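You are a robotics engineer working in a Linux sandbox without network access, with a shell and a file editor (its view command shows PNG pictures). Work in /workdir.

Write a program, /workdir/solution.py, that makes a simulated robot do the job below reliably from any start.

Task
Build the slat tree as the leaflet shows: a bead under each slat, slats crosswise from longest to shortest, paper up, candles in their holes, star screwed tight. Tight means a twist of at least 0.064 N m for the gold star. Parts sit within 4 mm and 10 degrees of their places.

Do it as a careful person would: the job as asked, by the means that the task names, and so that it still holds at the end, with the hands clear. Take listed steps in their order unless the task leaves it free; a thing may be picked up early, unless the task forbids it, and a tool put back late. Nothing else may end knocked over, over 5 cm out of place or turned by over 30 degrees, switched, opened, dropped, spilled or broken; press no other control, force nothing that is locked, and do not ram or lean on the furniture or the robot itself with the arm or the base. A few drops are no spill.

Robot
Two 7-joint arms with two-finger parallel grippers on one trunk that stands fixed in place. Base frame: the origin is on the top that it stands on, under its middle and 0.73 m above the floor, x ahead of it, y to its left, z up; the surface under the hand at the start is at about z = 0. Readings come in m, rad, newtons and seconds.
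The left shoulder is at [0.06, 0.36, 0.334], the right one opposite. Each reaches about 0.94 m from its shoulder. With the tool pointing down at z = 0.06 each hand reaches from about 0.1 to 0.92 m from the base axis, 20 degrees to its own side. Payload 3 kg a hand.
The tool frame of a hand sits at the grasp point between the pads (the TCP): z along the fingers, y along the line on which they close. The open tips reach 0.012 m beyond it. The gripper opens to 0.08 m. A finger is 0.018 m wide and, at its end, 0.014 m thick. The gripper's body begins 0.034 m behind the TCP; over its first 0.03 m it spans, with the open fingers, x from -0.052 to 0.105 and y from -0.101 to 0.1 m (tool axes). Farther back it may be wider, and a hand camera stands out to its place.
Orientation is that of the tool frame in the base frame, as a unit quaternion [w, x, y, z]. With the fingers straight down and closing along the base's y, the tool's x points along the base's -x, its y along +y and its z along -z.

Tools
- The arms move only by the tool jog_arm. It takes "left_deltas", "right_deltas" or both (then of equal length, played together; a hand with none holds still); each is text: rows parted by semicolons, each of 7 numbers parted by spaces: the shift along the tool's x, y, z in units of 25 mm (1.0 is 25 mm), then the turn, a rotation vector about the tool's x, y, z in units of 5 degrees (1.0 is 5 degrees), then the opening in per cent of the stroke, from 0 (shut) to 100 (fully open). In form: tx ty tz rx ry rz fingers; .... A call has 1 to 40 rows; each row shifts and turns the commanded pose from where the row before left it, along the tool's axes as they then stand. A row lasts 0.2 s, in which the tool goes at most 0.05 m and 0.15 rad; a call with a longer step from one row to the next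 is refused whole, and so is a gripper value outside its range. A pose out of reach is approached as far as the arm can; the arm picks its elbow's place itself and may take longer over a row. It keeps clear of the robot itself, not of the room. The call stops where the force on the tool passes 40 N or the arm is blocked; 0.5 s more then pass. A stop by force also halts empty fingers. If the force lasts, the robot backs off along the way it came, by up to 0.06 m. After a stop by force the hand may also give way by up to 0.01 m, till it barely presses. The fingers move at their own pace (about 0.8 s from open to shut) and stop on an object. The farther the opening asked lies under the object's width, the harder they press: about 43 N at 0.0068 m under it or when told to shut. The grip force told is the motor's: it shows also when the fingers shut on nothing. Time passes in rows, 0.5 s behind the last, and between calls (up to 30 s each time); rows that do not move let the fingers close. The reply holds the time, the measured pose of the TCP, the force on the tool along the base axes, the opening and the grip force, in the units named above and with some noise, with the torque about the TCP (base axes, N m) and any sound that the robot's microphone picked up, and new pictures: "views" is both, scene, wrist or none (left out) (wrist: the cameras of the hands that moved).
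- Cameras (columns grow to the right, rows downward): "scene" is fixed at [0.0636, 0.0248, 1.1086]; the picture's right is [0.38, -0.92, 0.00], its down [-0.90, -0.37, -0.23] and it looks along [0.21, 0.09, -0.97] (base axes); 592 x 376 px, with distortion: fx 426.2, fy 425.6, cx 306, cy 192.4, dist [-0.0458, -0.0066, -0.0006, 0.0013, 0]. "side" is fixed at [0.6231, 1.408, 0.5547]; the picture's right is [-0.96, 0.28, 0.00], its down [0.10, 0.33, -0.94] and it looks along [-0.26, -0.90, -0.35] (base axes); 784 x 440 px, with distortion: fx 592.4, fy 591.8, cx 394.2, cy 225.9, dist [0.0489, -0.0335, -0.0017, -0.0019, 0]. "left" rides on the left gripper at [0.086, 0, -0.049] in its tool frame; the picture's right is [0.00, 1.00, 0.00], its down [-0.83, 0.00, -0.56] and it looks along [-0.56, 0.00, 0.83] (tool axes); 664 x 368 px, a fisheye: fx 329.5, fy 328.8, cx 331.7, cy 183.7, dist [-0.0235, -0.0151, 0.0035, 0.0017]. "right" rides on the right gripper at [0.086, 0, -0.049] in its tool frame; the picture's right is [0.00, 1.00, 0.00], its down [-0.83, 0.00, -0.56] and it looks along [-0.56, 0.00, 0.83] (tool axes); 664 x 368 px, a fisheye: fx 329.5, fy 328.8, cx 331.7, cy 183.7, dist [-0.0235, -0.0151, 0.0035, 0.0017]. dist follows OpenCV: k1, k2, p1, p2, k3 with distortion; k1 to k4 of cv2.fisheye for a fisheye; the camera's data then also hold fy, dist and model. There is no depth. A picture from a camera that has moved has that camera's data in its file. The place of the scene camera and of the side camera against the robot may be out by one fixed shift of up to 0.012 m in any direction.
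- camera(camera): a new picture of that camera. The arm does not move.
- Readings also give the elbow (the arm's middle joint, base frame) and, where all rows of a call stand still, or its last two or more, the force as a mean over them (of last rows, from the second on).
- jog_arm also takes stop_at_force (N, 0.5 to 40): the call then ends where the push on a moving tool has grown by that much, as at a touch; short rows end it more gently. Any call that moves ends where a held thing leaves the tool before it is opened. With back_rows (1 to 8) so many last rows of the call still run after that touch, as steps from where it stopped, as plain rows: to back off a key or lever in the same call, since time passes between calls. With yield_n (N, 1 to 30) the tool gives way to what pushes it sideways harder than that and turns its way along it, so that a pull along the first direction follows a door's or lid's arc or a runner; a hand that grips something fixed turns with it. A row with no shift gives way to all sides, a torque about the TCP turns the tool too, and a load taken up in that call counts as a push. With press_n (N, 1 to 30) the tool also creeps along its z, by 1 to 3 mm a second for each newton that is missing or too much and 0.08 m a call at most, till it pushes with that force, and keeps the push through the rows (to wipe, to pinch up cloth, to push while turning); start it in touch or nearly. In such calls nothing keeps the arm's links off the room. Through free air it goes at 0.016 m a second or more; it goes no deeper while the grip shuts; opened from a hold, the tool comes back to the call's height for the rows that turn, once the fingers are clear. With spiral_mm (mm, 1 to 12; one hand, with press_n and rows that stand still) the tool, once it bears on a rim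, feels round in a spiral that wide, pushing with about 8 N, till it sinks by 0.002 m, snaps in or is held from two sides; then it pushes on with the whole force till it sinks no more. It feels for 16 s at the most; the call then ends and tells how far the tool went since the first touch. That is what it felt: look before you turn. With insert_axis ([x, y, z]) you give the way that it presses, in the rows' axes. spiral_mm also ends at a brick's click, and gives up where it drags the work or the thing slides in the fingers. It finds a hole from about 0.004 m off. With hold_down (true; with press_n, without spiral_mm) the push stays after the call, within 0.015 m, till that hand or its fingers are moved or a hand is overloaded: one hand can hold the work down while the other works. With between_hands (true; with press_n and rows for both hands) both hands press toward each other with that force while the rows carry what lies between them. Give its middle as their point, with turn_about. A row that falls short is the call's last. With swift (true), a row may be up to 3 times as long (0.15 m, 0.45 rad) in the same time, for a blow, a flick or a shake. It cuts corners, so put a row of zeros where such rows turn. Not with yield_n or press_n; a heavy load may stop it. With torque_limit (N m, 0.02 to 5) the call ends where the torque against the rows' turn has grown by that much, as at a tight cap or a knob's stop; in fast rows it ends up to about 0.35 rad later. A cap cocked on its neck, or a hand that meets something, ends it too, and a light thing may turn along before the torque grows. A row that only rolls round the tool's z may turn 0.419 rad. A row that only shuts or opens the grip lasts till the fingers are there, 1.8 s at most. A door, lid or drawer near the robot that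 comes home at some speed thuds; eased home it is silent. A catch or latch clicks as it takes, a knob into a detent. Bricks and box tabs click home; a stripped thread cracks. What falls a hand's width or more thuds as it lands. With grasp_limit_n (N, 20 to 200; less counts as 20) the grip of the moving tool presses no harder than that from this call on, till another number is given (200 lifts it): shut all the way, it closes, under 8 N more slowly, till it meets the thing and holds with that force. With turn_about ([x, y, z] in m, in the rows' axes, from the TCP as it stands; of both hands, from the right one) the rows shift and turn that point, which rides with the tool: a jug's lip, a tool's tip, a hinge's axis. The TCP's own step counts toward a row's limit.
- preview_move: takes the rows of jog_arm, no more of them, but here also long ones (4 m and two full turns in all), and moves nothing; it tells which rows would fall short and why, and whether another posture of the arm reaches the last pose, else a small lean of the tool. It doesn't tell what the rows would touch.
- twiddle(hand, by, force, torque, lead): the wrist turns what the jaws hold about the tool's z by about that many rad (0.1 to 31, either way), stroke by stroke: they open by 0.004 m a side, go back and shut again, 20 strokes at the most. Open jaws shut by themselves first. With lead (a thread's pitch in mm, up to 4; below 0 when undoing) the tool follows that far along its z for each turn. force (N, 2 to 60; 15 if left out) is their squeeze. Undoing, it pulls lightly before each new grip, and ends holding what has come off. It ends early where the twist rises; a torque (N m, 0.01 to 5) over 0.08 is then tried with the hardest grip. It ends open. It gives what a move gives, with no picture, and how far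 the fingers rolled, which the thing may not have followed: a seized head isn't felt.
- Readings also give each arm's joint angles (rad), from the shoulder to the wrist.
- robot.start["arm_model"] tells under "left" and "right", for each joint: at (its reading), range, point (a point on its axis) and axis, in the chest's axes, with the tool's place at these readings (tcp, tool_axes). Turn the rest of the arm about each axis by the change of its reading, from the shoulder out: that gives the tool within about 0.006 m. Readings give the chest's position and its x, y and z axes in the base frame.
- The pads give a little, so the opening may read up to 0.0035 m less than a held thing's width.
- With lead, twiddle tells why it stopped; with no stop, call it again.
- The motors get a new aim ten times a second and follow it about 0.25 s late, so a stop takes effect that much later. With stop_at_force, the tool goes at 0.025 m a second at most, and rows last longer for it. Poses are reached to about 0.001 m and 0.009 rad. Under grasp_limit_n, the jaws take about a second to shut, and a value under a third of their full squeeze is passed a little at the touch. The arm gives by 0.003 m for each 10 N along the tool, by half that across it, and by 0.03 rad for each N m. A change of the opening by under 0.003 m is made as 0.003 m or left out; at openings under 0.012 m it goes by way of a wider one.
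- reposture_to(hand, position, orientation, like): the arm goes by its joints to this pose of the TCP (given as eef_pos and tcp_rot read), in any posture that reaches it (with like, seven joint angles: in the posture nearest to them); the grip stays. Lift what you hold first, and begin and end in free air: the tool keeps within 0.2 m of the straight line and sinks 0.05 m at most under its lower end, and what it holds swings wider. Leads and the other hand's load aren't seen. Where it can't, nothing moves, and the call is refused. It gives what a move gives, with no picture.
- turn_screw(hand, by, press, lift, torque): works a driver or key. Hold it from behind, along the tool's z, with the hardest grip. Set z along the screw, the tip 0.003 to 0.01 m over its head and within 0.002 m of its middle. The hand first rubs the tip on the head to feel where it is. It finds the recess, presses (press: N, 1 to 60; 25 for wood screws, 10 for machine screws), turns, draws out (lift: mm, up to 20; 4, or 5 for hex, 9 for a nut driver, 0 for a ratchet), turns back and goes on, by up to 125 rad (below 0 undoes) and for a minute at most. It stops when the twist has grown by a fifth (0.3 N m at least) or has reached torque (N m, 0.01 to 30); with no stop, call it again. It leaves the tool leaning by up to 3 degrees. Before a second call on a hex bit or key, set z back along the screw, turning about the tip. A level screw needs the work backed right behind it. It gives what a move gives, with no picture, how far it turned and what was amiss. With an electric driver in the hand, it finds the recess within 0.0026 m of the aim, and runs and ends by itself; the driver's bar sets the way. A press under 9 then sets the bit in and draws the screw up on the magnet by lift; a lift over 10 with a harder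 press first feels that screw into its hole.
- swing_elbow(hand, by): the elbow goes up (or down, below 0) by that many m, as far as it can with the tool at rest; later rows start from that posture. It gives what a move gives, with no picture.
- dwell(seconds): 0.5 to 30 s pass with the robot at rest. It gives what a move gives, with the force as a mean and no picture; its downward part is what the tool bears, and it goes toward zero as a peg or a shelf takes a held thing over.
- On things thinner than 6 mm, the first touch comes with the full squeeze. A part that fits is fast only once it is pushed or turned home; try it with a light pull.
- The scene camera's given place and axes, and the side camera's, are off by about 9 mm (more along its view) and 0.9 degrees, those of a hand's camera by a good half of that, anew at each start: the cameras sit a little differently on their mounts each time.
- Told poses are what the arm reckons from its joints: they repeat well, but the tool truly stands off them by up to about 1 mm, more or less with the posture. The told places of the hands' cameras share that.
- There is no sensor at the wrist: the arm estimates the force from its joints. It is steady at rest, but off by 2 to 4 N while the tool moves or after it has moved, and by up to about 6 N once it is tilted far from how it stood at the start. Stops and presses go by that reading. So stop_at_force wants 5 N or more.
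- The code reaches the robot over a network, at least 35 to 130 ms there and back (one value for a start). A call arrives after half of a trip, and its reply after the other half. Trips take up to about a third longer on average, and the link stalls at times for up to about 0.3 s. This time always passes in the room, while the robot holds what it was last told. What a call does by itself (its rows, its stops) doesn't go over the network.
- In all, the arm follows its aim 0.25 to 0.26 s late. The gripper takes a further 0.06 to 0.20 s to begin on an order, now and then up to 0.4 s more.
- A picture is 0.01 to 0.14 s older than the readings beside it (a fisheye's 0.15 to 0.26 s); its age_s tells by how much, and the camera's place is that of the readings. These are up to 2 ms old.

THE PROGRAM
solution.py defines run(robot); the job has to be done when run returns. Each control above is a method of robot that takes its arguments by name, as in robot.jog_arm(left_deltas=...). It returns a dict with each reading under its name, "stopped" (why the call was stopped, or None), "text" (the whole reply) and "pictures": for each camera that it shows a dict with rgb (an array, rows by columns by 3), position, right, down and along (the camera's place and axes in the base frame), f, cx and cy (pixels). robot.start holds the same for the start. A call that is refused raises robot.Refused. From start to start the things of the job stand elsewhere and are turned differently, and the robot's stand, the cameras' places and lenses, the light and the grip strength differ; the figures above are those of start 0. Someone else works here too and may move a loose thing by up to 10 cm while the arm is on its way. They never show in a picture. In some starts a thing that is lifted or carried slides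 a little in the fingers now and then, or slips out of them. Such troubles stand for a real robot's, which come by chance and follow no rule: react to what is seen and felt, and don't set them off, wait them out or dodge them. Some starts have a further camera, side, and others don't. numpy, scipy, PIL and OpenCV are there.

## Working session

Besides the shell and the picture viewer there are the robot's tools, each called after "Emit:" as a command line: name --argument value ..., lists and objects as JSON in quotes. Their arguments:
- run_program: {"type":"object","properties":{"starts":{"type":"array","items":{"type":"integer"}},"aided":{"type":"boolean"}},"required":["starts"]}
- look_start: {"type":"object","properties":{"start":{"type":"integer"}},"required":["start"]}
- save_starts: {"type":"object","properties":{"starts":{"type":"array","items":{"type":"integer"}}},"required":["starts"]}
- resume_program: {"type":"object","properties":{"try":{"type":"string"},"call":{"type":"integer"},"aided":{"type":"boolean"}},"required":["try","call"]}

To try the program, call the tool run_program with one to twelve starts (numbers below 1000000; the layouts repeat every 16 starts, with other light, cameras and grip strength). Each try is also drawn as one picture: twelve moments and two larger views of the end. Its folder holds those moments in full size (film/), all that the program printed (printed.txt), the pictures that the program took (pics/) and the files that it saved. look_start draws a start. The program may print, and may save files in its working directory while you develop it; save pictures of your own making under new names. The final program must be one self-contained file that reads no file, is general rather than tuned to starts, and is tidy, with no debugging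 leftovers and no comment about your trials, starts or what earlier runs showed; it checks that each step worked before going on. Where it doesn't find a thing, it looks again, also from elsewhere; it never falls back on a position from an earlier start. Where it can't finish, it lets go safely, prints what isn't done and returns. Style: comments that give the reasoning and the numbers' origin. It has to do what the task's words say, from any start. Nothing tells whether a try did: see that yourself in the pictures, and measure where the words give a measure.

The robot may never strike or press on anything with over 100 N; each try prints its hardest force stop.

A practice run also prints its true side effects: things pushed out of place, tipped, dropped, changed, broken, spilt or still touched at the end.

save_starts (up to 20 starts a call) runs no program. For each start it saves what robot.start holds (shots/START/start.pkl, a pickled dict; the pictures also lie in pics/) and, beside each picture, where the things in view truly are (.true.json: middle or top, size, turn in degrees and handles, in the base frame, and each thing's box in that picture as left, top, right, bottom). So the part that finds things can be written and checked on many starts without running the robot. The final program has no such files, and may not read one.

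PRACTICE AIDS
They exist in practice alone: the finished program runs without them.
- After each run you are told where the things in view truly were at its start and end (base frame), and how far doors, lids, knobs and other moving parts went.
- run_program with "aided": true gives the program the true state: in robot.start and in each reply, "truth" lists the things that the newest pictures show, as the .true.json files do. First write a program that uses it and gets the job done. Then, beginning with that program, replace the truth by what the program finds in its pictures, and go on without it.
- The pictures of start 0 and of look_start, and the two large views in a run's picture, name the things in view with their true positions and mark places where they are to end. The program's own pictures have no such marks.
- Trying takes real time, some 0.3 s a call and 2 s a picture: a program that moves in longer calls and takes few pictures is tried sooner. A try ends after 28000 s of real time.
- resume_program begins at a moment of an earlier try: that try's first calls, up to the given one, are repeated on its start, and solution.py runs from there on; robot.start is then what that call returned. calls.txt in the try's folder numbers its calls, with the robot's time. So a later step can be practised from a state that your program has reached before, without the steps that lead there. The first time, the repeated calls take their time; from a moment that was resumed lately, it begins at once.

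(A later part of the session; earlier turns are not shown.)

```bash
cd /workdir && cat src/30_vision.py src/40_arm.py
```

```text
# ---------------------------------------------------------------------------------------------
# Pictures, and fitting the things' outlines to the edges in them
# ---------------------------------------------------------------------------------------------

# The materials' R, G and B as multiples of the work board's, measured in the hand cameras' pictures.
COLOURS = {"green": (0.43, 0.84, 0.68), "red": (1.03, 0.4, 0.47), "gold": (1.06, 0.98, 0.52),
           "wood": (1.2, 1.06, 0.88), "white": (1.59, 1.67, 1.88), "wax": (1.59, 1.67, 1.88)}
Camera = collections.namedtuple("Camera", "correction tint")  # from its told pose to the true one; how it shows the board


class View:
    """One picture of a hand camera. `mount` is its told pose; `blockers` is what of the robot may hide things."""

    def __init__(self, picture, camera, blockers):
        axes = np.array([picture["right"], picture["down"], picture["along"]]).T
        self.mount = pose(picture["position"], Rotation.from_matrix(axes).as_matrix())
        self.camera, self.blockers = camera, blockers
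        self.focal, self.centre = np.array([picture["f"], picture["fy"]]), np.array([picture["cx"], picture["cy"]])
        self.lens = np.r_[picture["dist"][::-1], 1]
        self.size = np.array(picture["rgb"].shape[1::-1])
        self.image = cv2.GaussianBlur(np.float32(picture["rgb"] / np.median(picture["rgb"][::4, ::4, 1])), (0, 0), 0.6)

    @property
    def pose(self):
        return self.mount @ self.camera.correction

    def read(self, pixels):
        """The colours at these pixels, with the board at about (1, 1, 1)."""
        flat = np.float32(pixels).reshape(-1, pixels.shape[-2], 2)
        colours = cv2.remap(self.image, flat, None, cv2.INTER_LINEAR, borderMode=cv2.BORDER_REPLICATE)
        return colours.reshape(*pixels.shape[:-1], 3) / self.camera.tint

    def project(self, points):
        T = self.pose
        local = (points - T[:3, 3]) @ T[:3, :3]
        out = norm(local[..., :2], axis=-1, keepdims=True) + 1e-12
        theta = np.minimum(np.arctan2(out, local[..., 2:]), 1.4)
        return self.centre + self.focal * local[..., :2] / out * theta * np.polyval(self.lens, theta ** 2)

    def shows(self, pixels):
        """Inside the picture and inside the fisheye's circle, which ends at about one focal length."""
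        inside = ((pixels > 2) & (pixels < self.size - 3)).all(-1)
        return inside & (norm((pixels - self.centre) / self.focal, axis=-1) < 0.97)


def contrast(outline):
    """Weights on R, G and B whose sum falls where the outline's material ends.

    On white that is plain brightness; wax in the shade is no brighter than wood, but bluer. Around a hole
    it is the depth of the colour, as the hole may be dark or show bare wood. Else the sum is 0 on the
    material in any shade and below 0 on the board, so that a dark side face makes no edge against the top.
    """
    colour = unit(COLOURS[outline.colour])
    if outline.colour == "wax":
        return np.array([-0.4, -1, 2])
    if outline.colour == "white":
        return colour / 1.5
    return unit(colour - 0.95 * colour.mean()) if outline.kind == "hole" else unit(colour * colour.sum() - 1)


Marks = collections.namedtuple("Marks", "points pixels normals slopes weights total")


def marks(thing, view, others):
    """Points on the thing's outlines that should show as edges, with their normals (away from the material)."""
    eye = view.pose[:3, 3]
    parts, cones = [], []
    for outline in thing.outlines:
        loop = carry(thing.pose, outline.points)
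        if outline.kind == "solid":
            local = (loop - eye) @ pointing(eye, loop.mean(0) - eye)[:3, :3]
            loop = loop[cv2.convexHull(np.float32(local[:, :2] / np.abs(local[:, 2:]))[:, None], returnPoints=False)[:, 0]]
        sides = np.roll(loop, -1, axis=0) - loop
        facing = outline.kind == "solid" or unit(np.cross(sides[0], sides[1])) @ unit(eye - loop.mean(0)) > 0.2
        outward = unit(np.cross(loop - eye, sides))
        outward *= -np.sign(outward @ (loop.mean(0) - eye))[:, None]
        # One mark for every 3 px, but fewer on long sides, so that a slat's short ends count too.
        spans = norm(np.cross(unit(loop + sides / 2 - eye), sides), axis=1) * view.focal[0] / norm(loop - eye, axis=1)
        counts = np.cumsum(np.r_[0, np.minimum(spans / 3, np.maximum(spans / 12, 20))])
        index, shares = np.divmod(np.interp(np.arange(0.5, counts[-1] * facing), counts, np.arange(len(counts))), 1)
        index = index.astype(int)
        hole = outline.kind == "hole"
        parts.append((loop[index] + shares[:, None] * sides[index], sides[index], outward[index] * (-1 if hole else 1),
                      np.tile(contrast(outline), (len(index), 1)), np.full(len(index), "hole" if hole else outline.colour)))
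        if not hole:
            cones.append((outward, norm(loop.mean(0) - eye), outline.colour))
    points, sides, outward, weights, kinds = (np.concatenate(column) for column in zip(*parts))

    # An edge doesn't show where something hides it, or where its own colour lies beside it.
    beside = points + outward * norm(points - eye, axis=1, keepdims=True) * 2 / view.focal[0] - eye
    keep = np.ones(len(points), bool)
    for planes, distance, colour in cones:
        covered = ((beside @ planes.T).max(axis=1) < 0) & (kinds != "hole")
        keep &= ~(covered & ((kinds == colour) | (norm(points - eye, axis=1) > distance)))
    total = keep.sum()
    pixels = view.project(points)
    keep &= view.shows(pixels)
    others = [other for other in others if other is not thing]
    alike = [box for other in others if other.colour == thing.colour != "white" for box in other.body()]
    keep[keep] = ~hidden(eye, eye + 3 * beside[keep], alike)
    nearer = points + 0.003 * unit(eye - points)
    keep[keep] = ~hidden(eye, nearer[keep], view.blockers + [box for other in others for box in other.body()])

    points, pixels = points[keep], pixels[keep]
    slopes = (view.project(points[:, None] + 1e-5 * np.eye(3)) - pixels[:, None]) / 1e-5
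    normals = unit(np.einsum("nij,ni->nj", slopes, sides[keep])[:, ::-1] * [1, -1])
    slopes = np.einsum("nij,nj->ni", slopes, normals)
    signs = np.sign((slopes * outward[keep]).sum(axis=1, keepdims=True))
    return Marks(points, pixels, normals * signs, slopes * signs, weights[keep], total)


def edges(found, view, reach):
    """For each mark, how many px along its normal the material ends (nan if not within `reach`)."""
    if not len(found.points):
        return np.zeros(0)
    blur = max(0.8, reach / 5)
    steps = np.arange(-int(2 * reach + 6 * blur + 4), int(2 * reach + 6 * blur + 4) + 1) / 2
    normals = found.normals[:, None]
    lines = found.pixels[:, None] + steps[:, None] * normals
    colours = np.mean([view.read(lines + along * normals[..., ::-1] * [1, -1]) for along in (-1, 0, 1)], axis=0)
    profile = (colours * found.weights[:, None]).sum(axis=-1)
    # The slope, scaled to the height of a step that the lens has blurred by about 1 px. Noise is about 0.02.
    drop = -ndimage.gaussian_filter1d(profile, 2 * blur, order=1, mode="nearest") * 5 * np.hypot(blur, 1.1)
    inner, outer = (np.roll(profile, side * int(2 * blur + 3), axis=1) for side in (1, -1))
    peaks = (drop > np.roll(drop, 1, axis=1)) & (drop >= np.roll(drop, -1, axis=1)) & (np.abs(steps) <= reach)
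    peaks &= (drop > 0.07) & (inner > 0.55 * outer) & view.shows(lines)
    best = np.argmax(peaks * np.sqrt(np.abs(drop)) * np.exp(-0.7 * (steps / reach) ** 2), axis=1)
    a, b, c = (drop[np.arange(len(best)), np.clip(best + i, 0, len(steps) - 1)] for i in (-1, 0, 1))
    return np.where(peaks.any(axis=1), steps[best] + 0.25 * (a - c) / (a - 2 * b + c - 1e-9), np.nan)


def leeway(sideways, height, tilt, yaw, T=np.eye(4)):
    """How far a pose may be off along and about T's x, y and z: standard deviations in mm and degrees."""
    shifts, turns = np.r_[np.broadcast_to(sideways, 2), height] / 1000, np.radians(np.r_[np.broadcast_to(tilt, 2), yaw])
    return block_diag(T[:3, :3] * shifts, T[:3, :3] * turns)


STANDING = leeway(20, 0.1, 0.1, 30)
UPRIGHT = leeway(3, 2, 2, 10)
LEANING = leeway(20, 6, 25, 30)
Match = collections.namedtuple("Match", "share seen")


def fit(groups, views, others=(), reach=10, mounts=()):
    """Moves groups (things, leeway) onto their edges, by robust Gauss-Newton over a narrowing search.

    A thing may be in several groups, and cameras are fitted too if `mounts` lists them as (camera, leeway).
    Edges may also lie about a third of a pixel in or out in each view, since blur lets the brighter side grow.
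    """
    things = list({thing: None for group, _ in groups for thing in group})
    sigmas = block_diag(*(spread for _, spread in (*groups, *mounts)), 0.3 * np.eye(2 * len(views)))
    state, first_bias = np.zeros(len(sigmas)), 6 * (len(groups) + len(mounts))
    for span in (reach, reach, max(reach / 2, 3), max(reach / 4, 3), 2.5, 2):
        rows, misses = [], []
        for thing, (v, view) in itertools.product(things, enumerate(views)):
            found = marks(thing, view, others)
            offsets = edges(found, view, span)
            good = np.isfinite(offsets)
            points, slopes, T = found.points[good], found.slopes[good], view.pose
            row = np.zeros((len(points), len(sigmas)))
            for g, (group, _) in enumerate(groups):
                if thing in group:
                    row[:, 6 * g:6 * g + 6] = np.c_[slopes, np.cross(points - group[0].place, slopes)]
            for c, (camera, _) in enumerate(mounts, len(groups)):
                if camera is view.camera:
                    row[:, 6 * c:6 * c + 6] = -np.c_[slopes @ T[:3, :3], np.cross(points - T[:3, 3], slopes) @ T[:3, :3]]
            bias = first_bias + 2 * v + (found.weights[good].sum(axis=1) > 1)
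            row[np.arange(len(points)), bias] = 1
            rows.append(row)
            misses.append(offsets[good] - state[bias])
        J, miss, step = np.concatenate(rows) @ sigmas, np.concatenate(misses), np.zeros(len(sigmas))
        for scale in (span, span / 2, span / 3, span / 3):
            weighted = J.T / (1 + ((miss - J @ step) / scale) ** 2) ** 2 / max(1, span / 5) ** 2
            step = np.linalg.solve(weighted @ J + np.eye(len(step)), weighted @ miss - np.linalg.solve(sigmas, state))
        step = sigmas @ step
        state += step
        for g, (group, _) in enumerate(groups):
            pivot = pose(group[0].place)
            for thing in group:
                thing.pose = pivot @ twist(step[6 * g:6 * g + 6]) @ inv(pivot) @ thing.pose
        for c, (camera, _) in enumerate(mounts, len(groups)):
            camera.correction[:] = camera.correction @ twist(step[6 * c:6 * c + 6])


def match(things, views, others=()):
    """The share of the marks that have their edge within 1.2 px + 0.5 mm, and how many whole outlines' worth show."""
    hits = count = seen = 0
    for view, thing in itertools.product(views, things):
        found = marks(thing, view, others)
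        hits += (np.abs(edges(found, view, 4)) < 1.2 + 0.0005 * norm(found.slopes, axis=1)).sum()
        count += len(found.points)
        seen += len(found.points) / max(found.total, 1) / len(things)
    return Match(hits / (count + 2), seen)


def sweep(thing, view, shifts):
    """Moves the thing by whichever of the shifts puts the most contrast across its outlines."""
    found = marks(thing, view, ())
    pixels = view.project(found.points + shifts[:, None])
    inside, outside = ((view.read(pixels + side * found.normals) * found.weights).sum(axis=-1) for side in (-5, 5))
    thing.pose = pose(shifts[np.argmax((np.clip(inside - outside, -0.5, 0.5) * view.shows(pixels)).sum(axis=1))]) @ thing.pose


class Plan:
    """A top view of the work area, made of several pictures, in which things are searched by their footprints."""
    cell = 0.0025

    def __init__(self, views, leaflet, colour, height, known):
        self.corner = np.r_[-0.05, leaflet.place[1] - 0.7]
        x, y = np.meshgrid(*(self.corner[i] + self.cell * np.arange(count) for i, count in enumerate((310, 540))))
        points = np.dstack([x, y, np.full_like(x, height)])

        def hue(rgb):  # brightness counts little, since shade changes it
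            logs = np.log(np.asarray(rgb) + 0.1)
            return logs - 0.8 * logs.mean(axis=-1, keepdims=True) - 0.2 * np.log(1.1)

        wanted, total, count = hue(COLOURS[colour]), 0, 0
        for view in views:
            pixels, eye, coarse = view.project(points), view.pose[:3, 3], points[2::5, 2::5]
            behind = hidden(eye, coarse.reshape(-1, 3), view.blockers + known).reshape(coarse.shape[:2])
            weight = view.shows(pixels) * ~behind.repeat(5, 0).repeat(5, 1) / ((points - eye) ** 2).sum(axis=-1)
            hues = hue(view.read(pixels))
            hues /= np.maximum(hues @ wanted / (wanted @ wanted), 1)[..., None]  # a deeper colour is as good
            total += weight * np.maximum(1 - norm(hues - wanted, axis=-1) / norm(wanted), 0)
            count += weight
        self.likeness = np.float32(total / (count + 0.1))

    def search(self, thing, rest, count):
        """The best few places for the thing, lying as in `rest`: its colour inside the footprint and none around."""
        best, yaws = np.zeros_like(self.likeness), np.zeros_like(self.likeness)
        shapes = [carry(rest, outline.points) for outline in thing.outlines if outline.colour == thing.colour]
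        half = int(norm(np.concatenate(shapes)[:, :2], axis=1).max() / self.cell) + 5
        for yaw in thing.yaws:
            inside = np.zeros((2 * half + 1, 2 * half + 1), np.float32)
            for shape in shapes:
                corners = (carry(turn("z", yaw), shape)[:, :2] / self.cell + half) * 16
                cv2.fillConvexPoly(inside, cv2.convexHull(np.int32(corners)), 1, shift=4)
            around = cv2.dilate(inside, np.ones((7, 7))) - inside
            score = cv2.filter2D(self.likeness, -1, inside / inside.sum() - around / around.sum(), borderType=cv2.BORDER_CONSTANT)
            yaws[score > best] = yaw
            best = np.maximum(best, score)
        for _ in range(count):
            row, column = np.unravel_index(np.argmax(best), best.shape)
            if best[row, column] > 0.06:
                yield shift(*self.corner + self.cell * np.array([column, row])) @ turn("z", yaws[row, column]) @ rest
            cv2.circle(best, (int(column), int(row)), 8, 0, -1)


# ---------------------------------------------------------------------------------------------
# The arms' kinematics and shape
# ---------------------------------------------------------------------------------------------

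# The hand in its tool frame, from the data sheet and from pictures taken with the other hand:
# body, the box on its -x side, the camera's stalk and the camera on its +x side.
PALM = (block((-0.021, 0.021), (-0.101, 0.101), (-0.06, -0.034))
        + block((-0.032, 0.032), (-0.104, 0.102), (-0.13, -0.06))
        + block((-0.052, -0.02), (-0.017, 0.017), (-0.078, -0.041))
        + block((-0.04, 0.04), (-0.007, 0.007), (-0.007, 0.007), shift(0.06, 0, -0.072) @ turn("y", -24))
        + block((-0.016, 0.016), (-0.017, 0.017), (-0.028, 0.002), shift(0.086, 0, -0.049) @ turn("y", -34)))
SWEEP = drum(0.11, (-0.13, -0.034))  # what it passes through while the wrist rolls


def fingers(gap):
    solid = []
    for side in (-1, 1):
        solid += block((-0.009, 0.009), sorted((side * gap / 2, side * (gap / 2 + 0.014))), (-0.008, TIP))
        solid += block((-0.011, 0.011), sorted((side * (gap / 2 + 0.004), side * (gap / 2 + 0.026))), (-0.034, -0.008))
    return solid


class Arm:
    """Joint axes from the robot's own model, with balls around the links."""

    def __init__(self, name, start):
        model = start["arm_model"][name]
        chest = pose(start["chest position"], np.array(start["chest axes"]).T)
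        self.name = name
        self.zero = np.array(model["at"])
        self.low, self.high = np.array(model["range"]).T
        self.points = carry(chest, model["point"])
        self.axes = unit(np.array(model["axis"]) @ chest[:3, :3].T)
        self.tool = chest @ pose(model["tcp"], Rotation.from_matrix(np.array(model["tool_axes"]).T).as_matrix())
        self.shoulder = self.points[1]
        self.sense = np.sign(self.axes[0, 2])  # the left arm counts its rolling joints the other way

        # Link sizes as the scene camera shows them. The forearm passes the wrist on one side.
        p, a, z = self.points, self.axes, self.tool[:3, 2]
        upper, fore = unit(p[2] - p[1]), a[4] * np.sign(a[4] @ (p[4] - p[3]))
        balls = [(0, p[1] - d * UP, 0.058) for d in (0.1, 0.16)]
        balls += [(0, p[1] + d * a[1], 0.062) for d in (-0.07, 0, 0.07)]
        balls += [(0, p[1] - 0.075 * UP - 0.045 * self.sense * a[1], 0.058)]
        balls += [(1, p[1] + d * upper, 0.06) for d in (0.1, 0.17, 0.24, 0.3)]
        balls += [(3, p[3] + d * a[3], 0.06) for d in (-0.055, 0, 0.055)]
        balls += [(3, p[4] - d * fore, 0.06) for d in (0.33, 0.27, 0.21)]
        balls += [(4, p[4] - d * fore + 0.08 * self.sense * a[5], 0.04) for d in (0.15, 0.11, 0.06)]
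        balls += [(4, p[4] + 0.07 * self.sense * a[5], 0.058), (5, p[4], 0.055)]
        balls += [(5, p[6] - d * z, 0.055) for d in (0.147, 0.087)] + [(6, p[6] - 0.032 * z, 0.05)]
        self.link, self.centres, self.radii = (np.array(column) for column in zip(*balls))
        at = pose(self.shoulder * [1, 1, 0])
        # Felt with a slat's end and a finger: from 40 to 150 mm up the column is wider than it looks.
        self.stand = (drum(0.072, (0, 0.04), at) + drum(0.089, (0.038, 0.15), at @ shift(0.011), boxes=8)
                      + block((-0.15, 0.0), (-0.095, 0.095), (0, 0.02), at)
                      + block((-0.15, 0.0), (-0.07, 0.07), (0, 0.13), at))

    def links(self, q):
        """How each link has moved from where the model gives it: (postures, 7, 4, 4)."""
        steps = np.tile(np.eye(4), (len(q), 7, 1, 1))
        turns = ((q - self.zero)[:, :, None] * self.axes).reshape(-1, 3)
        steps[..., :3, :3] = Rotation.from_rotvec(turns).as_matrix().reshape(-1, 7, 3, 3)
        steps[..., :3, 3] = self.points - np.einsum("njab,jb->nja", steps[..., :3, :3], self.points)
        for j in range(1, 7):
            steps[:, j] = steps[:, j - 1] @ steps[:, j]
        return steps

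    def tools(self, q):
        return self.links(q)[:, 6] @ self.tool

    def balls(self, q):
        links = self.links(q)[:, self.link]
        return np.einsum("nbij,bj->nbi", links[..., :3, :3], self.centres) + links[..., :3, 3]

    def strain(self, q):
        """A cost of postures, and its slope: near a joint's end, or with the elbow swung out."""
        over = np.maximum(0.35 - (self.high - q), 0) - np.maximum(0.35 - (q - self.low), 0)
        swing = np.array([0, 0, 0.25, 0, 0.1, 0, 0])
        return (8 * over ** 2 + swing * q ** 2).sum(-1), 16 * over + 2 * swing * q

    def solve(self, q, goals, rounds=40, ease=0.0):
        """Damped least squares from the postures q. With `ease` the elbow also seeks less strain."""
        q = q.copy()
        for i in range(rounds + 1):
            links = self.links(q)
            tools = links[:, 6] @ self.tool
            miss = np.c_[goals[:, :3, 3] - tools[:, :3, 3],
                         0.3 * rotvec(goals[:, :3, :3] @ tools[:, :3, :3].transpose(0, 2, 1))]
            if i == rounds:
                return q, norm(miss, axis=1) < 0.001
            axes = np.einsum("njab,jb->nja", links[..., :3, :3], self.axes)
            points = np.einsum("njab,jb->nja", links[..., :3, :3], self.points) + links[..., :3, 3]
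            J = np.concatenate([np.cross(axes, tools[:, None, :3, 3] - points), 0.3 * axes], axis=2)
            wish = -np.clip(ease * self.strain(q)[1], -0.15, 0.15) * (i < rounds - 6)
            rest = miss - np.einsum("nja,nj->na", J, wish)
            step = wish + (J @ np.linalg.solve(J.transpose(0, 2, 1) @ J + 1e-4 * np.eye(6), rest[..., None]))[..., 0]
            step /= np.maximum(1, np.abs(step).max(axis=1, keepdims=True) / 0.4)
            q = np.clip(q + step, self.low + 0.02, self.high - 0.02)

    def postures(self, goals, swings=(0.0,)):
        """Elbow-up postures for each goal: (goals, tries, 7), and which of them reach it."""
        wrists = goals[:, :3, 3] - 0.2 * goals[:, :3, 2] - self.shoulder
        bearing = np.arctan2(wrists[:, 1], wrists[:, 0])
        yaw = np.arctan2(-goals[:, 0, 1], goals[:, 1, 1])
        roll = wrap(self.sense * (bearing - yaw) - (self.low[6] + self.high[6]) / 2, 2 * np.pi)
        seeds = np.tile([0, 0, 0, 2.3, 0, 0.85, 0], (len(goals), len(swings), 1)).astype(float)
        seeds[..., 0] = self.sense * bearing[:, None] - swings
        seeds[..., 2] = swings
        seeds[..., 6] = (roll + (self.low[6] + self.high[6]) / 2)[:, None]
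        seeds = np.clip(seeds, self.low + 0.1, self.high - 0.1).reshape(-1, 7)
        q, reached = self.solve(seeds, np.repeat(goals, len(swings), axis=0), ease=0.15)
        return q.reshape(len(goals), -1, 7), reached.reshape(len(goals), -1)
```

```bash
cd /workdir && cat src/50_motion.py
```

```text
# ---------------------------------------------------------------------------------------------
# Moving a hand clear of everything known
# ---------------------------------------------------------------------------------------------

class Trouble(Exception):
    """A step didn't work. The job looks at things anew and tries it again."""


# The scene camera's pole stands between the arms, with a bracket that reaches forward.
POLE = drum(0.05, (0, 0.06)) + block((-0.03, 0.03), (-0.03, 0.03), (0, 1.1)) + block((0, 0.065), (-0.035, 0.035), (0.05, 0.2))
CAMERA = shift(0.086, 0, -0.049) @ turn("y", -34)  # in the tool frame; it looks along its z
SPARE = 0.013  # the fingers open this much wider than what they take or let go
Reach = collections.namedtuple("Reach", "cost index tool high posture")


class Hand:
    def __init__(self, name, scene):
        self.name, self.scene = name, scene
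        self.arm = Arm(name, scene.robot.start)
        self.opening = 0.08
        self.load, self.grip, self.width = None, None, 0.0  # the thing held, its pose in the tool frame, its width
        self.camera = Camera(np.eye(4), np.array([1.08, 1, 0.84]))
        self.side = np.sign(self.arm.shoulder[1])
        self.failures = np.zeros((0, 7))  # postures from which a step went wrong
        self.bumps = np.zeros((0, 3))  # where the TCP was heading when the arm met something unknown
        # Where it waits while the other hand works: high up, and on the open side also swung out.
        rest = shift(-0.24, 0.74, 0.42) @ downward(128) if name == "left" else shift(0.4, -0.33, 0.54) @ downward()
        self.rest = self.arm.postures(rest[None])[0][0, 0]

    @property
    def other(self):
        return next(hand for hand in self.scene.hands if hand is not self)

    @property
    def q(self):
        return np.array(self.scene.readings[f"{self.name}_joint angles"])

    @property
    def gap(self):
        return self.scene.readings[f"{self.name}_finger_gap"]

    @property
    def pose(self):
        rotation = Rotation.from_quat(np.roll(self.scene.readings[f"{self.name}_tcp_rot"], -1))
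        return pose(self.scene.readings[f"{self.name}_eef_pos"], rotation.as_matrix())

    @property
    def roll(self):
        """Degrees that the wrist stands from the middle of its range, counted the way that tightens a screw."""
        sense = np.sign(self.arm.axes[6] @ self.arm.tool[:3, 2])
        return sense * np.degrees(self.q[6] - (self.arm.low[6] + self.arm.high[6]) / 2)

    def front(self):
        """The fingers as they stand, with what they hold."""
        return fingers(self.gap) + (moved(self.grip, self.load.solid) if self.load else [])

    def shape(self):
        return moved(self.pose, PALM + self.front())

    def view(self, picture):
        blockers = POLE + moved(self.pose, fingers(self.gap)) + moved(self.other.pose, PALM + fingers(self.other.gap))
        for hand in self.scene.hands:
            links = zip(hand.arm.balls(hand.q[None])[0], hand.arm.radii, hand.arm.link)
            blockers += hand.arm.stand + [(pose(centre), np.full(3, 0.9 * radius)) for centre, radius, link in links
                                          if hand is not self or link < 4]
        return View(picture, self.camera, blockers)

    def look(self):
        """A picture may be 0.26 s old, so the hand rests first."""
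        self.scene.call("dwell", seconds=0.5)
        return self.view(self.scene.robot.camera(camera=self.name)["pictures"][self.name])

    def look_at(self, target, distance, yaw, lean, avoid=()):
        """A picture of the target from about that side, or None if the arm can't get there."""
        changes = list(itertools.product((0, 20, -20, 40, -40), (0, 10, -10)))
        cameras = [downward(yaw + a, lean + b) @ CAMERA for a, b in changes]
        tools = np.array([pose(target - distance * T[:3, 2], T[:3, :3]) @ inv(CAMERA) for T in cameras])
        solid = self.scene.obstacles() + self.other.shape() + list(avoid)
        costs = [abs(a) / 20 + abs(b) / 10 for a, b in changes]
        reach = next(self.reaches(tools, costs, self.front(), np.zeros(3), solid, self.other.q), None)
        if not reach or not self.travel(reach.posture):
            return None
        view = self.look()
        view.blockers += moved(self.pose, self.front())
        return view

    # ----- clearances -----

    def hand_gaps(self, tools, front, solid):
        """The palm keeps 3 mm more than the fingers, as small turns move its ends farther.

        The robot itself stops the hand some 15 mm from a column.
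        """
        return np.min([solid_gaps(tools, PALM, solid + self.scene.ground()) - 0.003, solid_gaps(tools, front, solid),
                       solid_gaps(tools, PALM + front, self.scene.stands(), far=0.055) - 0.013], axis=0)

    def arm_gaps(self, q, front, solid, partner):
        """Room of the links, and of the hand from both arms. Links keep 10 mm more, for the elbow's play.

        The robot itself stops some 25 mm from the other arm's shoulder and upper arm.
        """
        arm, other = self.arm, self.other.arm
        balls, tools, outer = arm.balls(q), arm.tools(q), arm.link >= 4
        solid = solid + self.scene.ground() + other.stand + moved(other.tools(partner[None])[0], PALM)
        gaps = [ball_gaps(balls[:, arm.link > 0], arm.radii[arm.link > 0], solid) - 0.01,
                ball_gaps(balls[:, outer], arm.radii[outer], arm.stand) - 0.01]
        others = np.broadcast_to(other.balls(partner[None]), balls.shape)
        for own, centres, radii in ((outer, balls[:, arm.link < 2], arm.radii[arm.link < 2]),
                                    (arm.link > 0, others, other.radii + 0.03 * (other.link < 2))):
            between = norm(balls[:, own, None] - centres[:, None], axis=-1) - arm.radii[own, None] - radii
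            local = np.einsum("nbi,nij->nbj", centres - tools[:, None, :3, 3], tools[:, :3, :3])
            gaps += [between.min(axis=(1, 2)) - 0.01, ball_gaps(local, radii, PALM + front) - 0.01]
        return np.min(gaps, axis=0)

    def reaches(self, tools, costs, front, rise, solid, partner=None):
        """Ways to stand at one of `tools` and move straight by `rise` from there, roughly best first."""
        partner = self.other.rest if partner is None else partner
        costs, shares, swings = np.array(costs), (0, 0.15, 0.35, 0.65, 1), (0.0, 0.7, -0.7, 1.4, -1.4)
        lines = np.repeat(tools[None], len(shares), axis=0)
        lines[..., :3, 3] += np.reshape(shares, (-1, 1, 1)) * rise
        left = np.nonzero(solid_gaps(tools, front, self.scene.ground(), far=0.002) > 0.0005)[0]
        left, found = left[np.argsort(costs[left], kind="stable")], []
        for first in range(0, len(left), 48):
            batch = left[first:first + 48]
            while found and found[0].cost < costs[batch[0]] + 6:  # an easy way costs about 3 more than its tool pose
                yield found.pop(0)
            room = self.hand_gaps(lines[:, batch].reshape(-1, 4, 4), front, solid).reshape(len(shares), -1).min(0)
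            batch, room = batch[room > 0.001], room[room > 0.001]
            if not len(batch):
                continue
            q, good = self.arm.postures(tools[batch], swings)
            q, index, room = q[good], np.repeat(batch, len(swings))[good.ravel()], np.repeat(room, len(swings))[good.ravel()]
            if not len(q):
                continue
            cost = costs[index] + 0.012 / (room + 0.002) + self.arm.strain(q)[0]
            room = self.arm_gaps(q, front, solid, partner)
            for line in lines[2::2]:
                q, good = self.arm.solve(q, line[index], rounds=8)
                room = np.minimum(room, np.where(good, self.arm_gaps(q, front, solid, partner), -1))
            cost += 0.03 / (np.abs(room) + 0.01) + self.arm.strain(q)[0] + 0.15 * np.abs(q - self.q).max(axis=1)
            failures = (np.abs(q[:, None] - self.failures).max(axis=-1) < 0.3).sum(axis=1)
            found += [Reach(cost[i] + 4 * failures[i], index[i], tools[index[i]], lines[-1, index[i]], q[i])
                      for i in np.nonzero((room > 0) & (failures < 3))[0]]
            found.sort(key=lambda reach: reach.cost)
        yield from found

    def over(self, point, rise=0.0):
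        """The best way to stand straight over a point with room for the wrist to roll, or None."""
        tools = np.array([pose(point) @ downward(yaw) for yaw in range(0, 360, 90)])
        return next(self.reaches(tools, np.zeros(4), SWEEP, rise * UP, self.scene.obstacles(self.scene.tree())), None)

    def roomiest(self, steps):
        """Of some short steps in the tool's axes, the one that leaves the arm the most room."""
        q, good = self.arm.solve(np.array([self.q] * len(steps)), self.pose @ steps)
        return steps[np.argmax(good + self.path_gaps(q) - 0.01 * self.arm.strain(q)[0])]

    def failed(self, posture, text):
        """The trouble to raise. Other postures are then preferred, so that the next try goes differently."""
        self.failures = np.r_[self.failures, [posture]]
        return Trouble(text)

    # ----- long moves, by the joints -----

    def path_gaps(self, q):
        front, solid, tools = self.front(), self.scene.obstacles(), self.arm.tools(q)
        solid = solid + self.other.shape()
        return np.min([self.hand_gaps(tools, front, solid), self.arm_gaps(q, front, solid, self.other.q),
                       solid_gaps(tools, front, self.scene.ground()),
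                       norm(tools[:, None, :3, 3] - self.bumps, axis=-1).min(axis=1, initial=1) - 0.08], axis=0)

    def route(self, goal, margin, detours, banned):
        """The quickest chain of joint-space lines that keeps the margin, by way of raised postures and random detours."""
        ends = np.array([self.q, goal])
        tools = self.arm.tools(ends)
        seeds, vias, random = [], [], np.random.default_rng(detours)
        for q, tool in zip(ends, tools):
            outward = unit((tool[:3, 3] - self.arm.shoulder) * [1, 1, 0])
            for height, out in itertools.product((0.0, 0.2, 0.31, 0.38), (0, 0.1, -0.1)):
                seeds.append(q)
                vias.append(pose(out * outward + UP * max(height - tool[2, 3], 0.02)) @ tool)
        for share in random.uniform(-0.5, 1.5, detours).clip(0, 1):
            seeds.append(ends[0] + share * (ends[1] - ends[0]))
            away = random.normal(size=3) * random.choice((0.03, 0.08, 0.15))
            vias.append(shift(*away[:2], abs(away[2])) @ self.arm.tools(seeds[-1][None])[0])
        eases = 0.15 * (np.arange(len(vias)) % 2)[:, None]
        vias, good = self.arm.solve(np.array(seeds), np.array(vias), rounds=15, ease=eases)
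        between = np.linspace(*ends, 7)
        # High up, near and far, on bearings between the ends', with their rolls or one between.
        middle = np.array([(q[0] + q[2], raised, 0, bent, 0, wrist, roll) for q in between for roll in (q[6], *ends[:, 6])
                           for raised, bent, wrist in ((-0.24, 2.11, 1.27), (-0.69, 2.53, 1.3))])
        nodes = np.concatenate([ends, vias[good], np.clip(middle, self.arm.low + 0.1, self.arm.high - 0.1)])
        room = self.path_gaps(nodes)

        def needed(points):  # less near the two ends, which may well lie close to things
            away = norm(points[:, None] - tools[:, :3, 3], axis=-1)
            return np.minimum(margin, (room[:2] - 0.004 + 3 * margin * away).min(axis=1))

        def free(a, b):
            q = np.linspace(a, b, 4 + int(np.abs(b - a).max() / 0.04))
            points = self.arm.tools(q)[:, :3, 3]
            straight = np.linspace(points[0], points[-1], len(q))
            return (norm(points - straight, axis=1).max() < 0.16 and points[:, 2].min() > straight[:, 2].min() - 0.03
                    and (self.path_gaps(q) >= needed(points)).all())

        nodes = nodes[room >= needed(self.arm.tools(nodes)[:, :3, 3])]
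        times = 0.8 + 1.4 * np.abs(nodes[:, None] - nodes).max(axis=-1)  # seconds that reposture_to takes
        for refused in banned:
            times[0, np.abs(nodes - refused).max(axis=1) < 0.05] = np.inf
        checked = set()
        while True:
            before = csgraph.dijkstra(times, indices=1, return_predecessors=True, directed=False)[1]
            if before[0] < 0:
                return None
            chain = [0]
            while chain[-1] != 1:
                chain.append(before[chain[-1]])
            for a, b in zip(chain, chain[1:]):
                if (a, b) not in checked and not free(nodes[a], nodes[b]):
                    times[a, b] = times[b, a] = np.inf
                    break
                checked.add((a, b))
            else:
                return nodes[chain[1:]]

    def reposture(self, q):
        tool = self.arm.tools(q[None])[0]
        stopped = self.scene.call("reposture_to", hand=self.name, position=tool[:3, 3].tolist(), like=q.tolist(),
                                  orientation=np.roll(Rotation.from_matrix(tool[:3, :3]).as_quat(), 1).tolist())
        self.follow()
        if stopped:
            at = self.pose[:3, 3]
            self.bumps = np.r_[self.bumps, [at + 0.03 * unit(tool[:3, 3] - at)]]
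            raise Trouble(f"the {self.name} arm was stopped on its way: {stopped}")

    def travel(self, goal):
        """Goes to a posture, and tells whether there was a free way."""
        banned = []
        for _ in range(6):
            if np.abs(goal - self.q).max() < 0.003:
                return True
            routes = (self.route(goal, *effort, banned) for effort in ((0.035, 0), (0.02, 0), (0.015, 40), (0.008, 100), (0.006, 400)))
            chain = next((chain for chain in routes if chain is not None), None)
            if chain is None:
                break
            try:
                for q in chain:
                    self.reposture(q)
                return True
            except self.scene.robot.Refused:
                banned.append(q)
        self.failures = np.r_[self.failures, [goal]]
        return False

    def go(self, goal):
        if not self.travel(goal):
            raise Trouble(f"no free way for the {self.name} arm")

    def park(self):
        """If the other hand bars the way, that one goes first."""
        if np.abs(self.q - self.rest).max() > 0.15 and not self.travel(self.rest):
            self.other.go(self.other.rest)
            self.go(self.rest)

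    # ----- short moves, in straight lines -----

    def rows(self, goals, step, degrees):
        rows, at = [], self.pose
        for goal in goals:
            start, count = at, int(max(np.divide(apart(at, goal), (step, degrees)))) + 1
            for share in np.arange(1, count + 1) / count:
                local = inv(at) @ blend(start, goal, share)
                rows.append([*local[:3, 3] / 0.025, *np.degrees(rotvec(local)) / 5])
                at = at @ local
        return "; ".join(" ".join(f"{value:.5f}" for value in [*row, self.opening / 0.0008]) for row in rows or [[0] * 6])

    def move(self, *goals, step=0.015, degrees=8, **options):
        """Straight through the goals, so far in each row. With options that end it at a touch, tells if they did."""
        stopped = self.scene.call("jog_arm", **{f"{self.name}_deltas": self.rows(goals, step, degrees)}, views="none", **options)
        self.follow()
        if goals and not options and (stopped or apart(self.pose, goals[-1])[0] > 0.005):
            raise self.failed(self.q, f"the {self.name} hand fell short: {stopped or 'out of reach'}")
        return stopped

    def spin(self, by, axis, rate=8, **options):
        """Rolls by so many degrees, `rate` in a row, about the upright line through the point `axis`."""
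        pivot, tool = pose(axis), self.pose
        turns = np.linspace(0, by, int(abs(by) / rate) + 2)[1:]
        return self.move(*(pivot @ turn("z", -a) @ inv(pivot) @ tool for a in turns), degrees=rate + 0.1, **options)

    def set_fingers(self, opening):
        if opening != self.opening:
            self.opening = opening
            self.move()

    def follow(self):
        """What the hand holds goes with it, unless it has left the fingers."""
        if self.load:
            self.load.pose = self.pose @ self.grip
            if self.gap < 0.004 or "left the tool" in (self.scene.readings["stopped"] or ""):
                lost, self.load.pose, self.load = self.load, None, None
                raise Trouble(f"the {lost.name} slipped out of the fingers")

    def take(self, thing, grasp):
        """Shuts the fingers, and tells by their gap whether they have it; the pads give by up to 3.5 mm."""
        self.set_fingers(0.0)
        if not grasp.width - 0.004 < self.gap < grasp.width + 0.002:
            self.set_fingers(grasp.width + SPARE)
            return False
        off = inv(self.pose) @ thing.pose @ grasp.tool
        centred = twist(np.r_[off[:3, 3], rotvec(off)] * [1, 0, 1, 0, 1, 0])  # the pads square it between them
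        self.load, self.grip, self.width = thing, centred @ inv(grasp.tool), grasp.width
        return True

    def lift(self, high):
        """Toward `high`, as far as what the hand holds stays clear of the arm's column."""
        line = np.array([blend(self.pose, high, share) for share in np.linspace(0.2, 1, 9)])
        clear = np.minimum.accumulate(solid_gaps(line, self.front(), self.arm.stand) > 0.008)
        self.move(line[max(clear.sum() - 1, 0)])

    def release(self, spare=SPARE):
        self.load = None
        self.set_fingers(self.width + spare)

    def let_go(self, rise):
        if self.load:
            self.release()
        self.move(shift(z=rise) @ self.pose)
```

```bash
cd /workdir && cat src/60_scene.py
```

```text
# ---------------------------------------------------------------------------------------------
# Where things are
# ---------------------------------------------------------------------------------------------

MOUNTS = leeway(6, 6, 0.5, 0.5)  # the data sheet's play of a hand camera on its mount
SEATED = leeway(1, 0.7, 1, 3)  # a part's play on the rod


def pinched(tool):
    """The play of a thing between the pads."""
    return leeway((4, 1.2), 3, (1.5, 10), 1.5, tool)


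class Scene:
    """The robot's latest readings and what is known of the things. A thing without a pose is missing."""

    def __init__(self, robot):
        self.robot, self.readings = robot, robot.start
        self.hands = [Hand(name, self) for name in ("left", "right")]
        self.leaflet, self.foot, self.rack, self.star = Leaflet(), Foot(), Rack(), Star()
        self.beads, self.candles = [Bead() for _ in range(6)], [Candle() for _ in range(6)]
        self.slats = [Slat(length) for length in SLAT_LENGTHS]
        self.everything = [self.foot, self.rack, *self.slats, *self.beads, self.star, *self.candles]
        self.stack = []  # the beads and slats on the rod, from the bottom up
        self.lit = {}  # the candle in each hole, by (slat, socket)
        self.calibrated = False

    def call(self, method, **arguments):
        self.readings = getattr(self.robot, method)(**arguments)
        return self.readings["stopped"]

    def holder(self, thing):
        return next((hand for hand in self.hands if hand.load is thing), None)

    def known(self):
        return [thing for thing in (self.leaflet, *self.everything) if thing.pose is not None]

    def missing(self):
        return [thing for thing in self.everything if thing.pose is None]

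    def star_is_on(self):
        return self.star.pose is not None and self.on_rod(self.star, Foot.stud - 0.001)

    def on_rod(self, thing, below):
        local = inv(self.foot.pose) @ thing.pose
        return bool(norm(local[:2, 3]) < 0.004 and local[2, 3] < below)

    def tree(self):
        parts = [self.foot, *self.stack, *self.lit.values(), *[self.star] * self.star_is_on()]
        return [part for part in parts if not self.holder(part)]

    def spare(self, things):
        """Those that are found and not yet on the tree; first what a hand holds, then the nearest to the tree."""
        things = [thing for thing in things if thing.pose is not None and thing not in self.tree()]
        return sorted(things, key=lambda thing: (not self.holder(thing), norm(thing.place - self.foot.place)))

    def seat(self, level):
        """The place of the stack's part number `level`. The longest slat lies left to right, as the leaflet shows."""
        height = Foot.top + 0.0268 * (level // 2) + (0.0209 if level % 2 else 0.0074)
        return self.foot.pose @ shift(z=height) @ turn("z", 90 + 90 * (level // 2))

    def holes(self):
        return [(slat, socket) for slat in self.slats for socket in slat.sockets]

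    def turn_tree(self, by):
        """Notes a turn of so many degrees, clockwise."""
        pivot = pose(self.foot.place)
        for part in self.tree():
            part.pose = pivot @ turn("z", -by) @ inv(pivot) @ part.pose

    def ground(self):
        return moved(self.leaflet.pose, Leaflet.ground)

    def stands(self):
        return [box for hand in self.hands for box in hand.arm.stand]

    def built(self, count=6, candles=False):
        """The solid that so many slats will make on the rod."""
        seats = [(slat, self.seat(2 * i + 1)) for i, slat in enumerate(self.slats[:count])]
        return sum([moved(seat, slat.solid) for slat, seat in seats]
                   + [moved(seat @ pose(socket), Candle.solid) for slat, seat in seats for socket in slat.sockets if candles], [])

    def coming(self, thing):
        """What will be on the tree by the time a loose thing's turn comes, with 6 mm to spare."""
        count = 6
        if thing in self.slats:
            count = self.slats.index(thing)
        elif thing in self.beads:
            count = (len(self.stack) + 1) // 2 + self.spare(self.beads).index(thing)
        return grown(self.built(count, candles=thing is self.star), 0.006)

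    def obstacles(self, skip=()):
        things = [thing for thing in self.known() if thing not in skip and not self.holder(thing)]
        return POLE + moved(self.leaflet.pose, Leaflet.room) + [box for thing in things for box in thing.body()]

    # ----- things in pictures -----

    def confirm(self, thing, views, spread, reach=10):
        """Fits a thing near where it should be. If it doesn't show there, its pose stays as it was."""
        before = thing.pose
        fit([([thing], spread)], views, self.known(), reach)
        found = match([thing], views, self.known())
        if found.share < thing.sure - 0.1 or found.seen < 0.1:
            thing.pose = before
        return thing.pose is not before

    def arrange(self):
        """Sets the tree's parts where its build puts them. Only a slat's turn within its play, and the star, are free."""
        before = self.foot.pose
        self.foot.pose = shift(*before[:2, 3], BOARD) @ turn("z", heading(before))
        if self.star in self.tree():
            self.star.pose = self.foot.pose @ inv(before) @ self.star.pose
        for level, part in enumerate(self.stack):
            part.pose = pose(self.seat(level)[:3, 3]) @ turn("z", heading(part.pose))
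        for (slat, socket), candle in self.lit.items():
            candle.pose = slat.pose @ pose(socket)

    def fit_tree(self, views, groups=(), mounts=(), tilt=0.3):
        """Fits the tree as these pictures show it, arm errors and all; each slat with its candles has a little play."""
        self.arrange()
        parts = self.tree()
        before = [part.pose for part in parts]
        slats = [([slat, *(candle for hole, candle in self.lit.items() if hole[0] is slat)], leeway(0.25, 0.2, tilt, 2))
                 for slat in self.stack[1::2]]
        fit([(parts, leeway(4, 0.7, 0.1, 1)), *slats, *groups], views, self.known(), reach=10, mounts=mounts)
        if match([self.foot, *self.stack], views, self.known()).share < 0.6:
            for part, T in zip(parts, before):
                part.pose = T
            raise Trouble("the tree isn't where it was")

    def choose(self, thing, seeds, views, spread, least=None):
        """Takes the seed from which the thing fits best without lying in something else, if it fits well."""
        best, winner = least or thing.sure, None
        for thing.pose in seeds:
            fit([([thing], spread)], views, self.known())
            found = match([thing], views, self.known())
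            if found.share > best and found.seen > min(0.5, 0.15 * len(views)) and not self.overlaps(thing):
                best, winner = found.share, thing.pose
                if best > thing.sure + 0.1:
                    break
        thing.pose = winner
        return winner is not None

    def overlaps(self, thing):
        """By more than the solids' coarseness. The rod goes through things, and candles stand in their holes."""
        skip = [thing, self.foot, self.rack, *(self.slats if thing in self.candles else self.candles)]
        if thing in (self.leaflet, self.foot):
            return False
        return solid_gaps(thing.pose[None], thing.solid, self.obstacles(skip) + self.ground())[0] < -0.006

    def settle(self, thing, views):
        """What lies nearly flat on board or table is taken to lie flat, which makes its place surer."""
        for ground, rest in itertools.product((BOARD, 0), thing.rests):
            normal = thing.pose[:3, :3] @ rest[2, :3]
            if angle(normal, UP) < thing.flat and abs(thing.place[2] - ground - rest[2, 3]) < 0.002:
                thing.pose = pose((*thing.place[:2], ground + rest[2, 3]), pointing(UP, normal)[:3, :3].T @ thing.pose[:3, :3])
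                fit([([thing], STANDING)], views, self.known(), reach=3)
                return STANDING
        return LEANING

    def search(self, thing, views):
        """Poses on board and table where something of the thing's colour and footprint shows."""
        solid = self.obstacles([thing])
        for rest in thing.rests:
            height = BOARD + carry(rest, thing.outlines[0].points)[:, 2].mean()
            for T in Plan(views, self.leaflet, thing.colour, height, solid).search(thing, rest, 6):
                yield shift(z=BOARD) @ T

    def find_again(self, thing, views):
        """A loose thing, near where it lay or else anywhere in these pictures."""
        if not self.choose(thing, itertools.chain([thing.pose], self.search(thing, views)), views, leeway(20, 2, 6, 30)):
            raise Trouble(f"the {thing.name} isn't where it was")
        self.settle(thing, views)

    def find_held(self, hand, views):
        """How a thing sits in the fingers now: it may have slid along the pads, or swung between them."""
        thing, tool = hand.load, hand.pose
        slips = [np.eye(4), *(turn("y", swing) for swing in (12, -12, 25, -25)),
                 *(shift(x / 1000, 0, z / 1000) for x in (0, 8, -8, 16, -16) for z in (0, 6))]
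        if not self.choose(thing, (tool @ slip @ hand.grip for slip in slips), views, pinched(tool), thing.sure - 0.08):
            thing.pose = tool @ hand.grip
            return False
        hand.grip = inv(tool) @ thing.pose
        return True

    def find_foot(self, views):
        """If someone has moved the tree, its parts have gone along. The rod's square repeats every 90 degrees."""
        if self.foot.pose is None:
            before, parts = np.eye(4), []
        else:
            before, parts = self.foot.pose, self.tree()[1:]
            with contextlib.suppress(Trouble):
                return self.fit_tree(views)
        local = [inv(before) @ part.pose for part in parts]
        for thing in (self.foot, *parts):
            thing.pose = None
        best, winner = 0.5, before if parts else None
        for seed, yaw in itertools.product(list(self.search(self.foot, views))[:3], range(-80, 100, 20) if parts else (0, 30, -30)):
            self.foot.pose = seed @ turn("z", heading(before) + yaw)
            for part, T in zip(parts, local):
                part.pose = self.foot.pose @ T
            fit([([self.foot, *parts], STANDING)], views, self.known())
            share = match([self.foot, *parts], views, self.known()).share
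            if share > best + 0.01:
                best, winner = share, self.foot.pose
        self.foot.pose = winner
        for part, T in zip(parts, local):
            part.pose = winner @ T
        if best == 0.5:
            raise Trouble("the tree's foot isn't to be seen")

    def other_places(self, thing):
        """Where a missing thing may be apart from the ground: on the rod, or in a hole."""
        if isinstance(thing, Candle):
            racked = [] if self.rack.pose is None else [self.rack.pose @ shift(x, 0, 0.0005) for x in Rack.sockets]
            return racked + [shift(z=z) @ slat.pose @ pose(socket) for slat, socket in self.holes() for z in (0, 0.005)
                             if slat in self.stack]
        if thing is self.star and len(self.stack) == 12:
            return [self.foot.pose @ shift(z=z) @ turn("z", yaw) for z in (0.2, 0.205) for yaw in range(0, 180, 20)]
        if thing in self.next_parts():
            seat = self.seat(len(self.stack))
            return [shift(z=z) @ seat for z in np.arange(0, BOARD + Foot.stud + 0.01 - seat[2, 3], 0.012)]
        return []

    def next_parts(self):
        level = len(self.stack)
        return [] if level == 12 else [self.slats[level // 2]] if level % 2 else self.beads

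    def review(self, views):
        """Checks each loose thing, and searches for those that are missing. A candle stays in its hole unless plainly gone."""
        self.find_foot(views)
        shown = {hole: match([candle], views, self.known()) for hole, candle in self.lit.items()}
        self.lit = {hole: self.lit[hole] for hole, found in shown.items() if found.share > 0.3 or found.seen < 1}
        fixed = [self.foot, *self.stack, *self.lit.values()]
        free = [thing for thing in self.everything if thing not in fixed and not self.holder(thing)]
        spreads = {thing: STANDING if thing is self.rack else UPRIGHT if thing in self.candles else LEANING for thing in free}
        for thing in free:
            if thing.pose is not None:
                self.choose(thing, [thing.pose], views, spreads[thing])
        for thing in free:
            if thing.pose is None and not self.choose(thing, self.other_places(thing), views, UPRIGHT):
                self.choose(thing, self.search(thing, views), views, STANDING if thing is self.rack else LEANING)
        groups = [([thing], self.settle(thing, views)) for thing in self.spare(free) if thing not in (self.rack, *self.candles)]
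        if not self.calibrated:
            self.calibrated = True
            groups.append(([self.foot], STANDING))
            fit(groups, views, self.known(), reach=4, mounts=[(hand.camera, MOUNTS) for hand in self.hands])
            self.review(views + [view for hand in self.hands for view in self.calibrate_closely(hand, groups)])
        self.take_stock()

    def take_stock(self):
        """Counts as placed what is within the task's 4 mm and 10 degrees of its place."""
        seat = self.seat(len(self.stack))
        for part in self.spare(self.next_parts()):
            turned = 0 if isinstance(part, Bead) else abs(wrap(heading(part.pose) - heading(seat), 180))
            if norm(part.place - seat[:3, 3]) < 0.004 and max(angle(part.pose[:3, 2], UP), turned) < 10 and not self.holder(part):
                self.stack.append(part)
                break
        for (slat, socket), candle in itertools.product(self.holes(), self.spare(self.candles)):
            if slat in self.stack and not self.holder(candle) and angle(candle.pose[:3, 2], UP) < 10:
                off = candle.place - carry(slat.pose, socket)
                if norm(off[:2]) < 0.004 and abs(off[2]) < 0.008:  # the job presses home what stands high
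                    self.lit[slat, socket] = candle

    # ----- looking around -----

    def find_leaflet(self):
        """The leaflet tells where board and walls are. Till then the hands stay high, and the elbows over the shoulders."""
        for hand in self.hands:
            hand.move(shift(z=0.42 - hand.pose[2, 3]) @ hand.pose, step=0.04)
        shifts = np.array(list(itertools.product(np.arange(-0.12, 0.14, 0.008), np.arange(-0.3, 0.3, 0.008), [0])))
        views, seeds = [], []
        for x, y in ((0.34, 0.35), (0.42, 0.18), (0.46, 0.34)):
            for hand in self.hands:
                hand.reposture(hand.arm.postures((shift(x, hand.side * y, 0.42) @ downward())[None])[0][0, 0])
                views.append(hand.look())
            for view in views[-2:]:
                self.leaflet.pose = shift(0.5, view.pose[1, 3], BOARD)
                sweep(self.leaflet, view, shifts)
                fit([([self.leaflet], STANDING)], [view])
                seeds.append((match([self.leaflet], [view]), self.leaflet.pose))
            found, self.leaflet.pose = max(seeds, key=lambda seed: seed[0].share * seed[0].seen)
            if found.share > 0.4 and found.seen > 0.5:
                return views
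        self.leaflet.pose = None
        raise Trouble("the leaflet isn't to be seen")

    def calibrate(self, views):
        """A first fit of the cameras' mounts, on the leaflet; and their colour casts, by the board's middle colour."""
        fit([([self.leaflet], STANDING)], views, reach=24, mounts=[(hand.camera, MOUNTS) for hand in self.hands])
        board = carry(self.leaflet.pose, list(itertools.product(np.arange(-0.33, 0, 0.02), np.arange(-0.42, 0.42, 0.02), [0])))
        for hand in self.hands:
            seen = [(view, view.project(board)) for view in views if view.camera is hand.camera]
            colours = np.concatenate([view.read(pixels)[view.shows(pixels)] for view, pixels in seen])
            hand.camera.tint[:] *= np.median(colours / colours[:, 1:2], axis=0)

    def calibrate_closely(self, hand, groups):
        """Over the rod only the wrist rolls: the arm's own errors stay the same, and near and far things both show."""
        over = hand.over(self.foot.place + 0.245 * UP)
        middle, views = (hand.arm.low[6] + hand.arm.high[6]) / 2, []
        hand.other.park()
        for roll in (-2.1, 0, 2.1) if over else ():
            if hand.travel(np.r_[over.posture[:6], middle + roll]):
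                views.append(hand.look())
        if len(views) == 3:
            fit(groups, views, self.known(), reach=5, mounts=[(hand.camera, leeway(1.5, 1.5, 0.3, 0.3))])
        return views

    def survey(self):
        """Each hand looks at its half of the board from four sides; then, for what is missing, from elsewhere."""
        views = self.find_leaflet() if self.leaflet.pose is None else []
        rounds = ([(-0.2, 0.2, 0.42, *side) for side in ((0, 30), (80, 10), (160, 20), (-80, 25))],
                  [(-0.4, 0.1, 0.4, 0, 40), (-0.4, 0.45, 0.4, 0, 30), (0, 0.42, 0.38, 40, 20), (-0.17, 0.08, 0.36, 90, -10)])
        for looks in rounds:
            for hand in self.hands:
                hand.other.park()
                for x, y, distance, yaw, lean in looks:
                    views.append(hand.look_at(carry(self.leaflet.pose, (x, hand.side * y, 0)), distance, hand.side * yaw, lean))
            views = [view for view in views if view]
            if not self.calibrated:
                self.calibrate(views)
            self.review(views)
            if not self.missing():
                return
```

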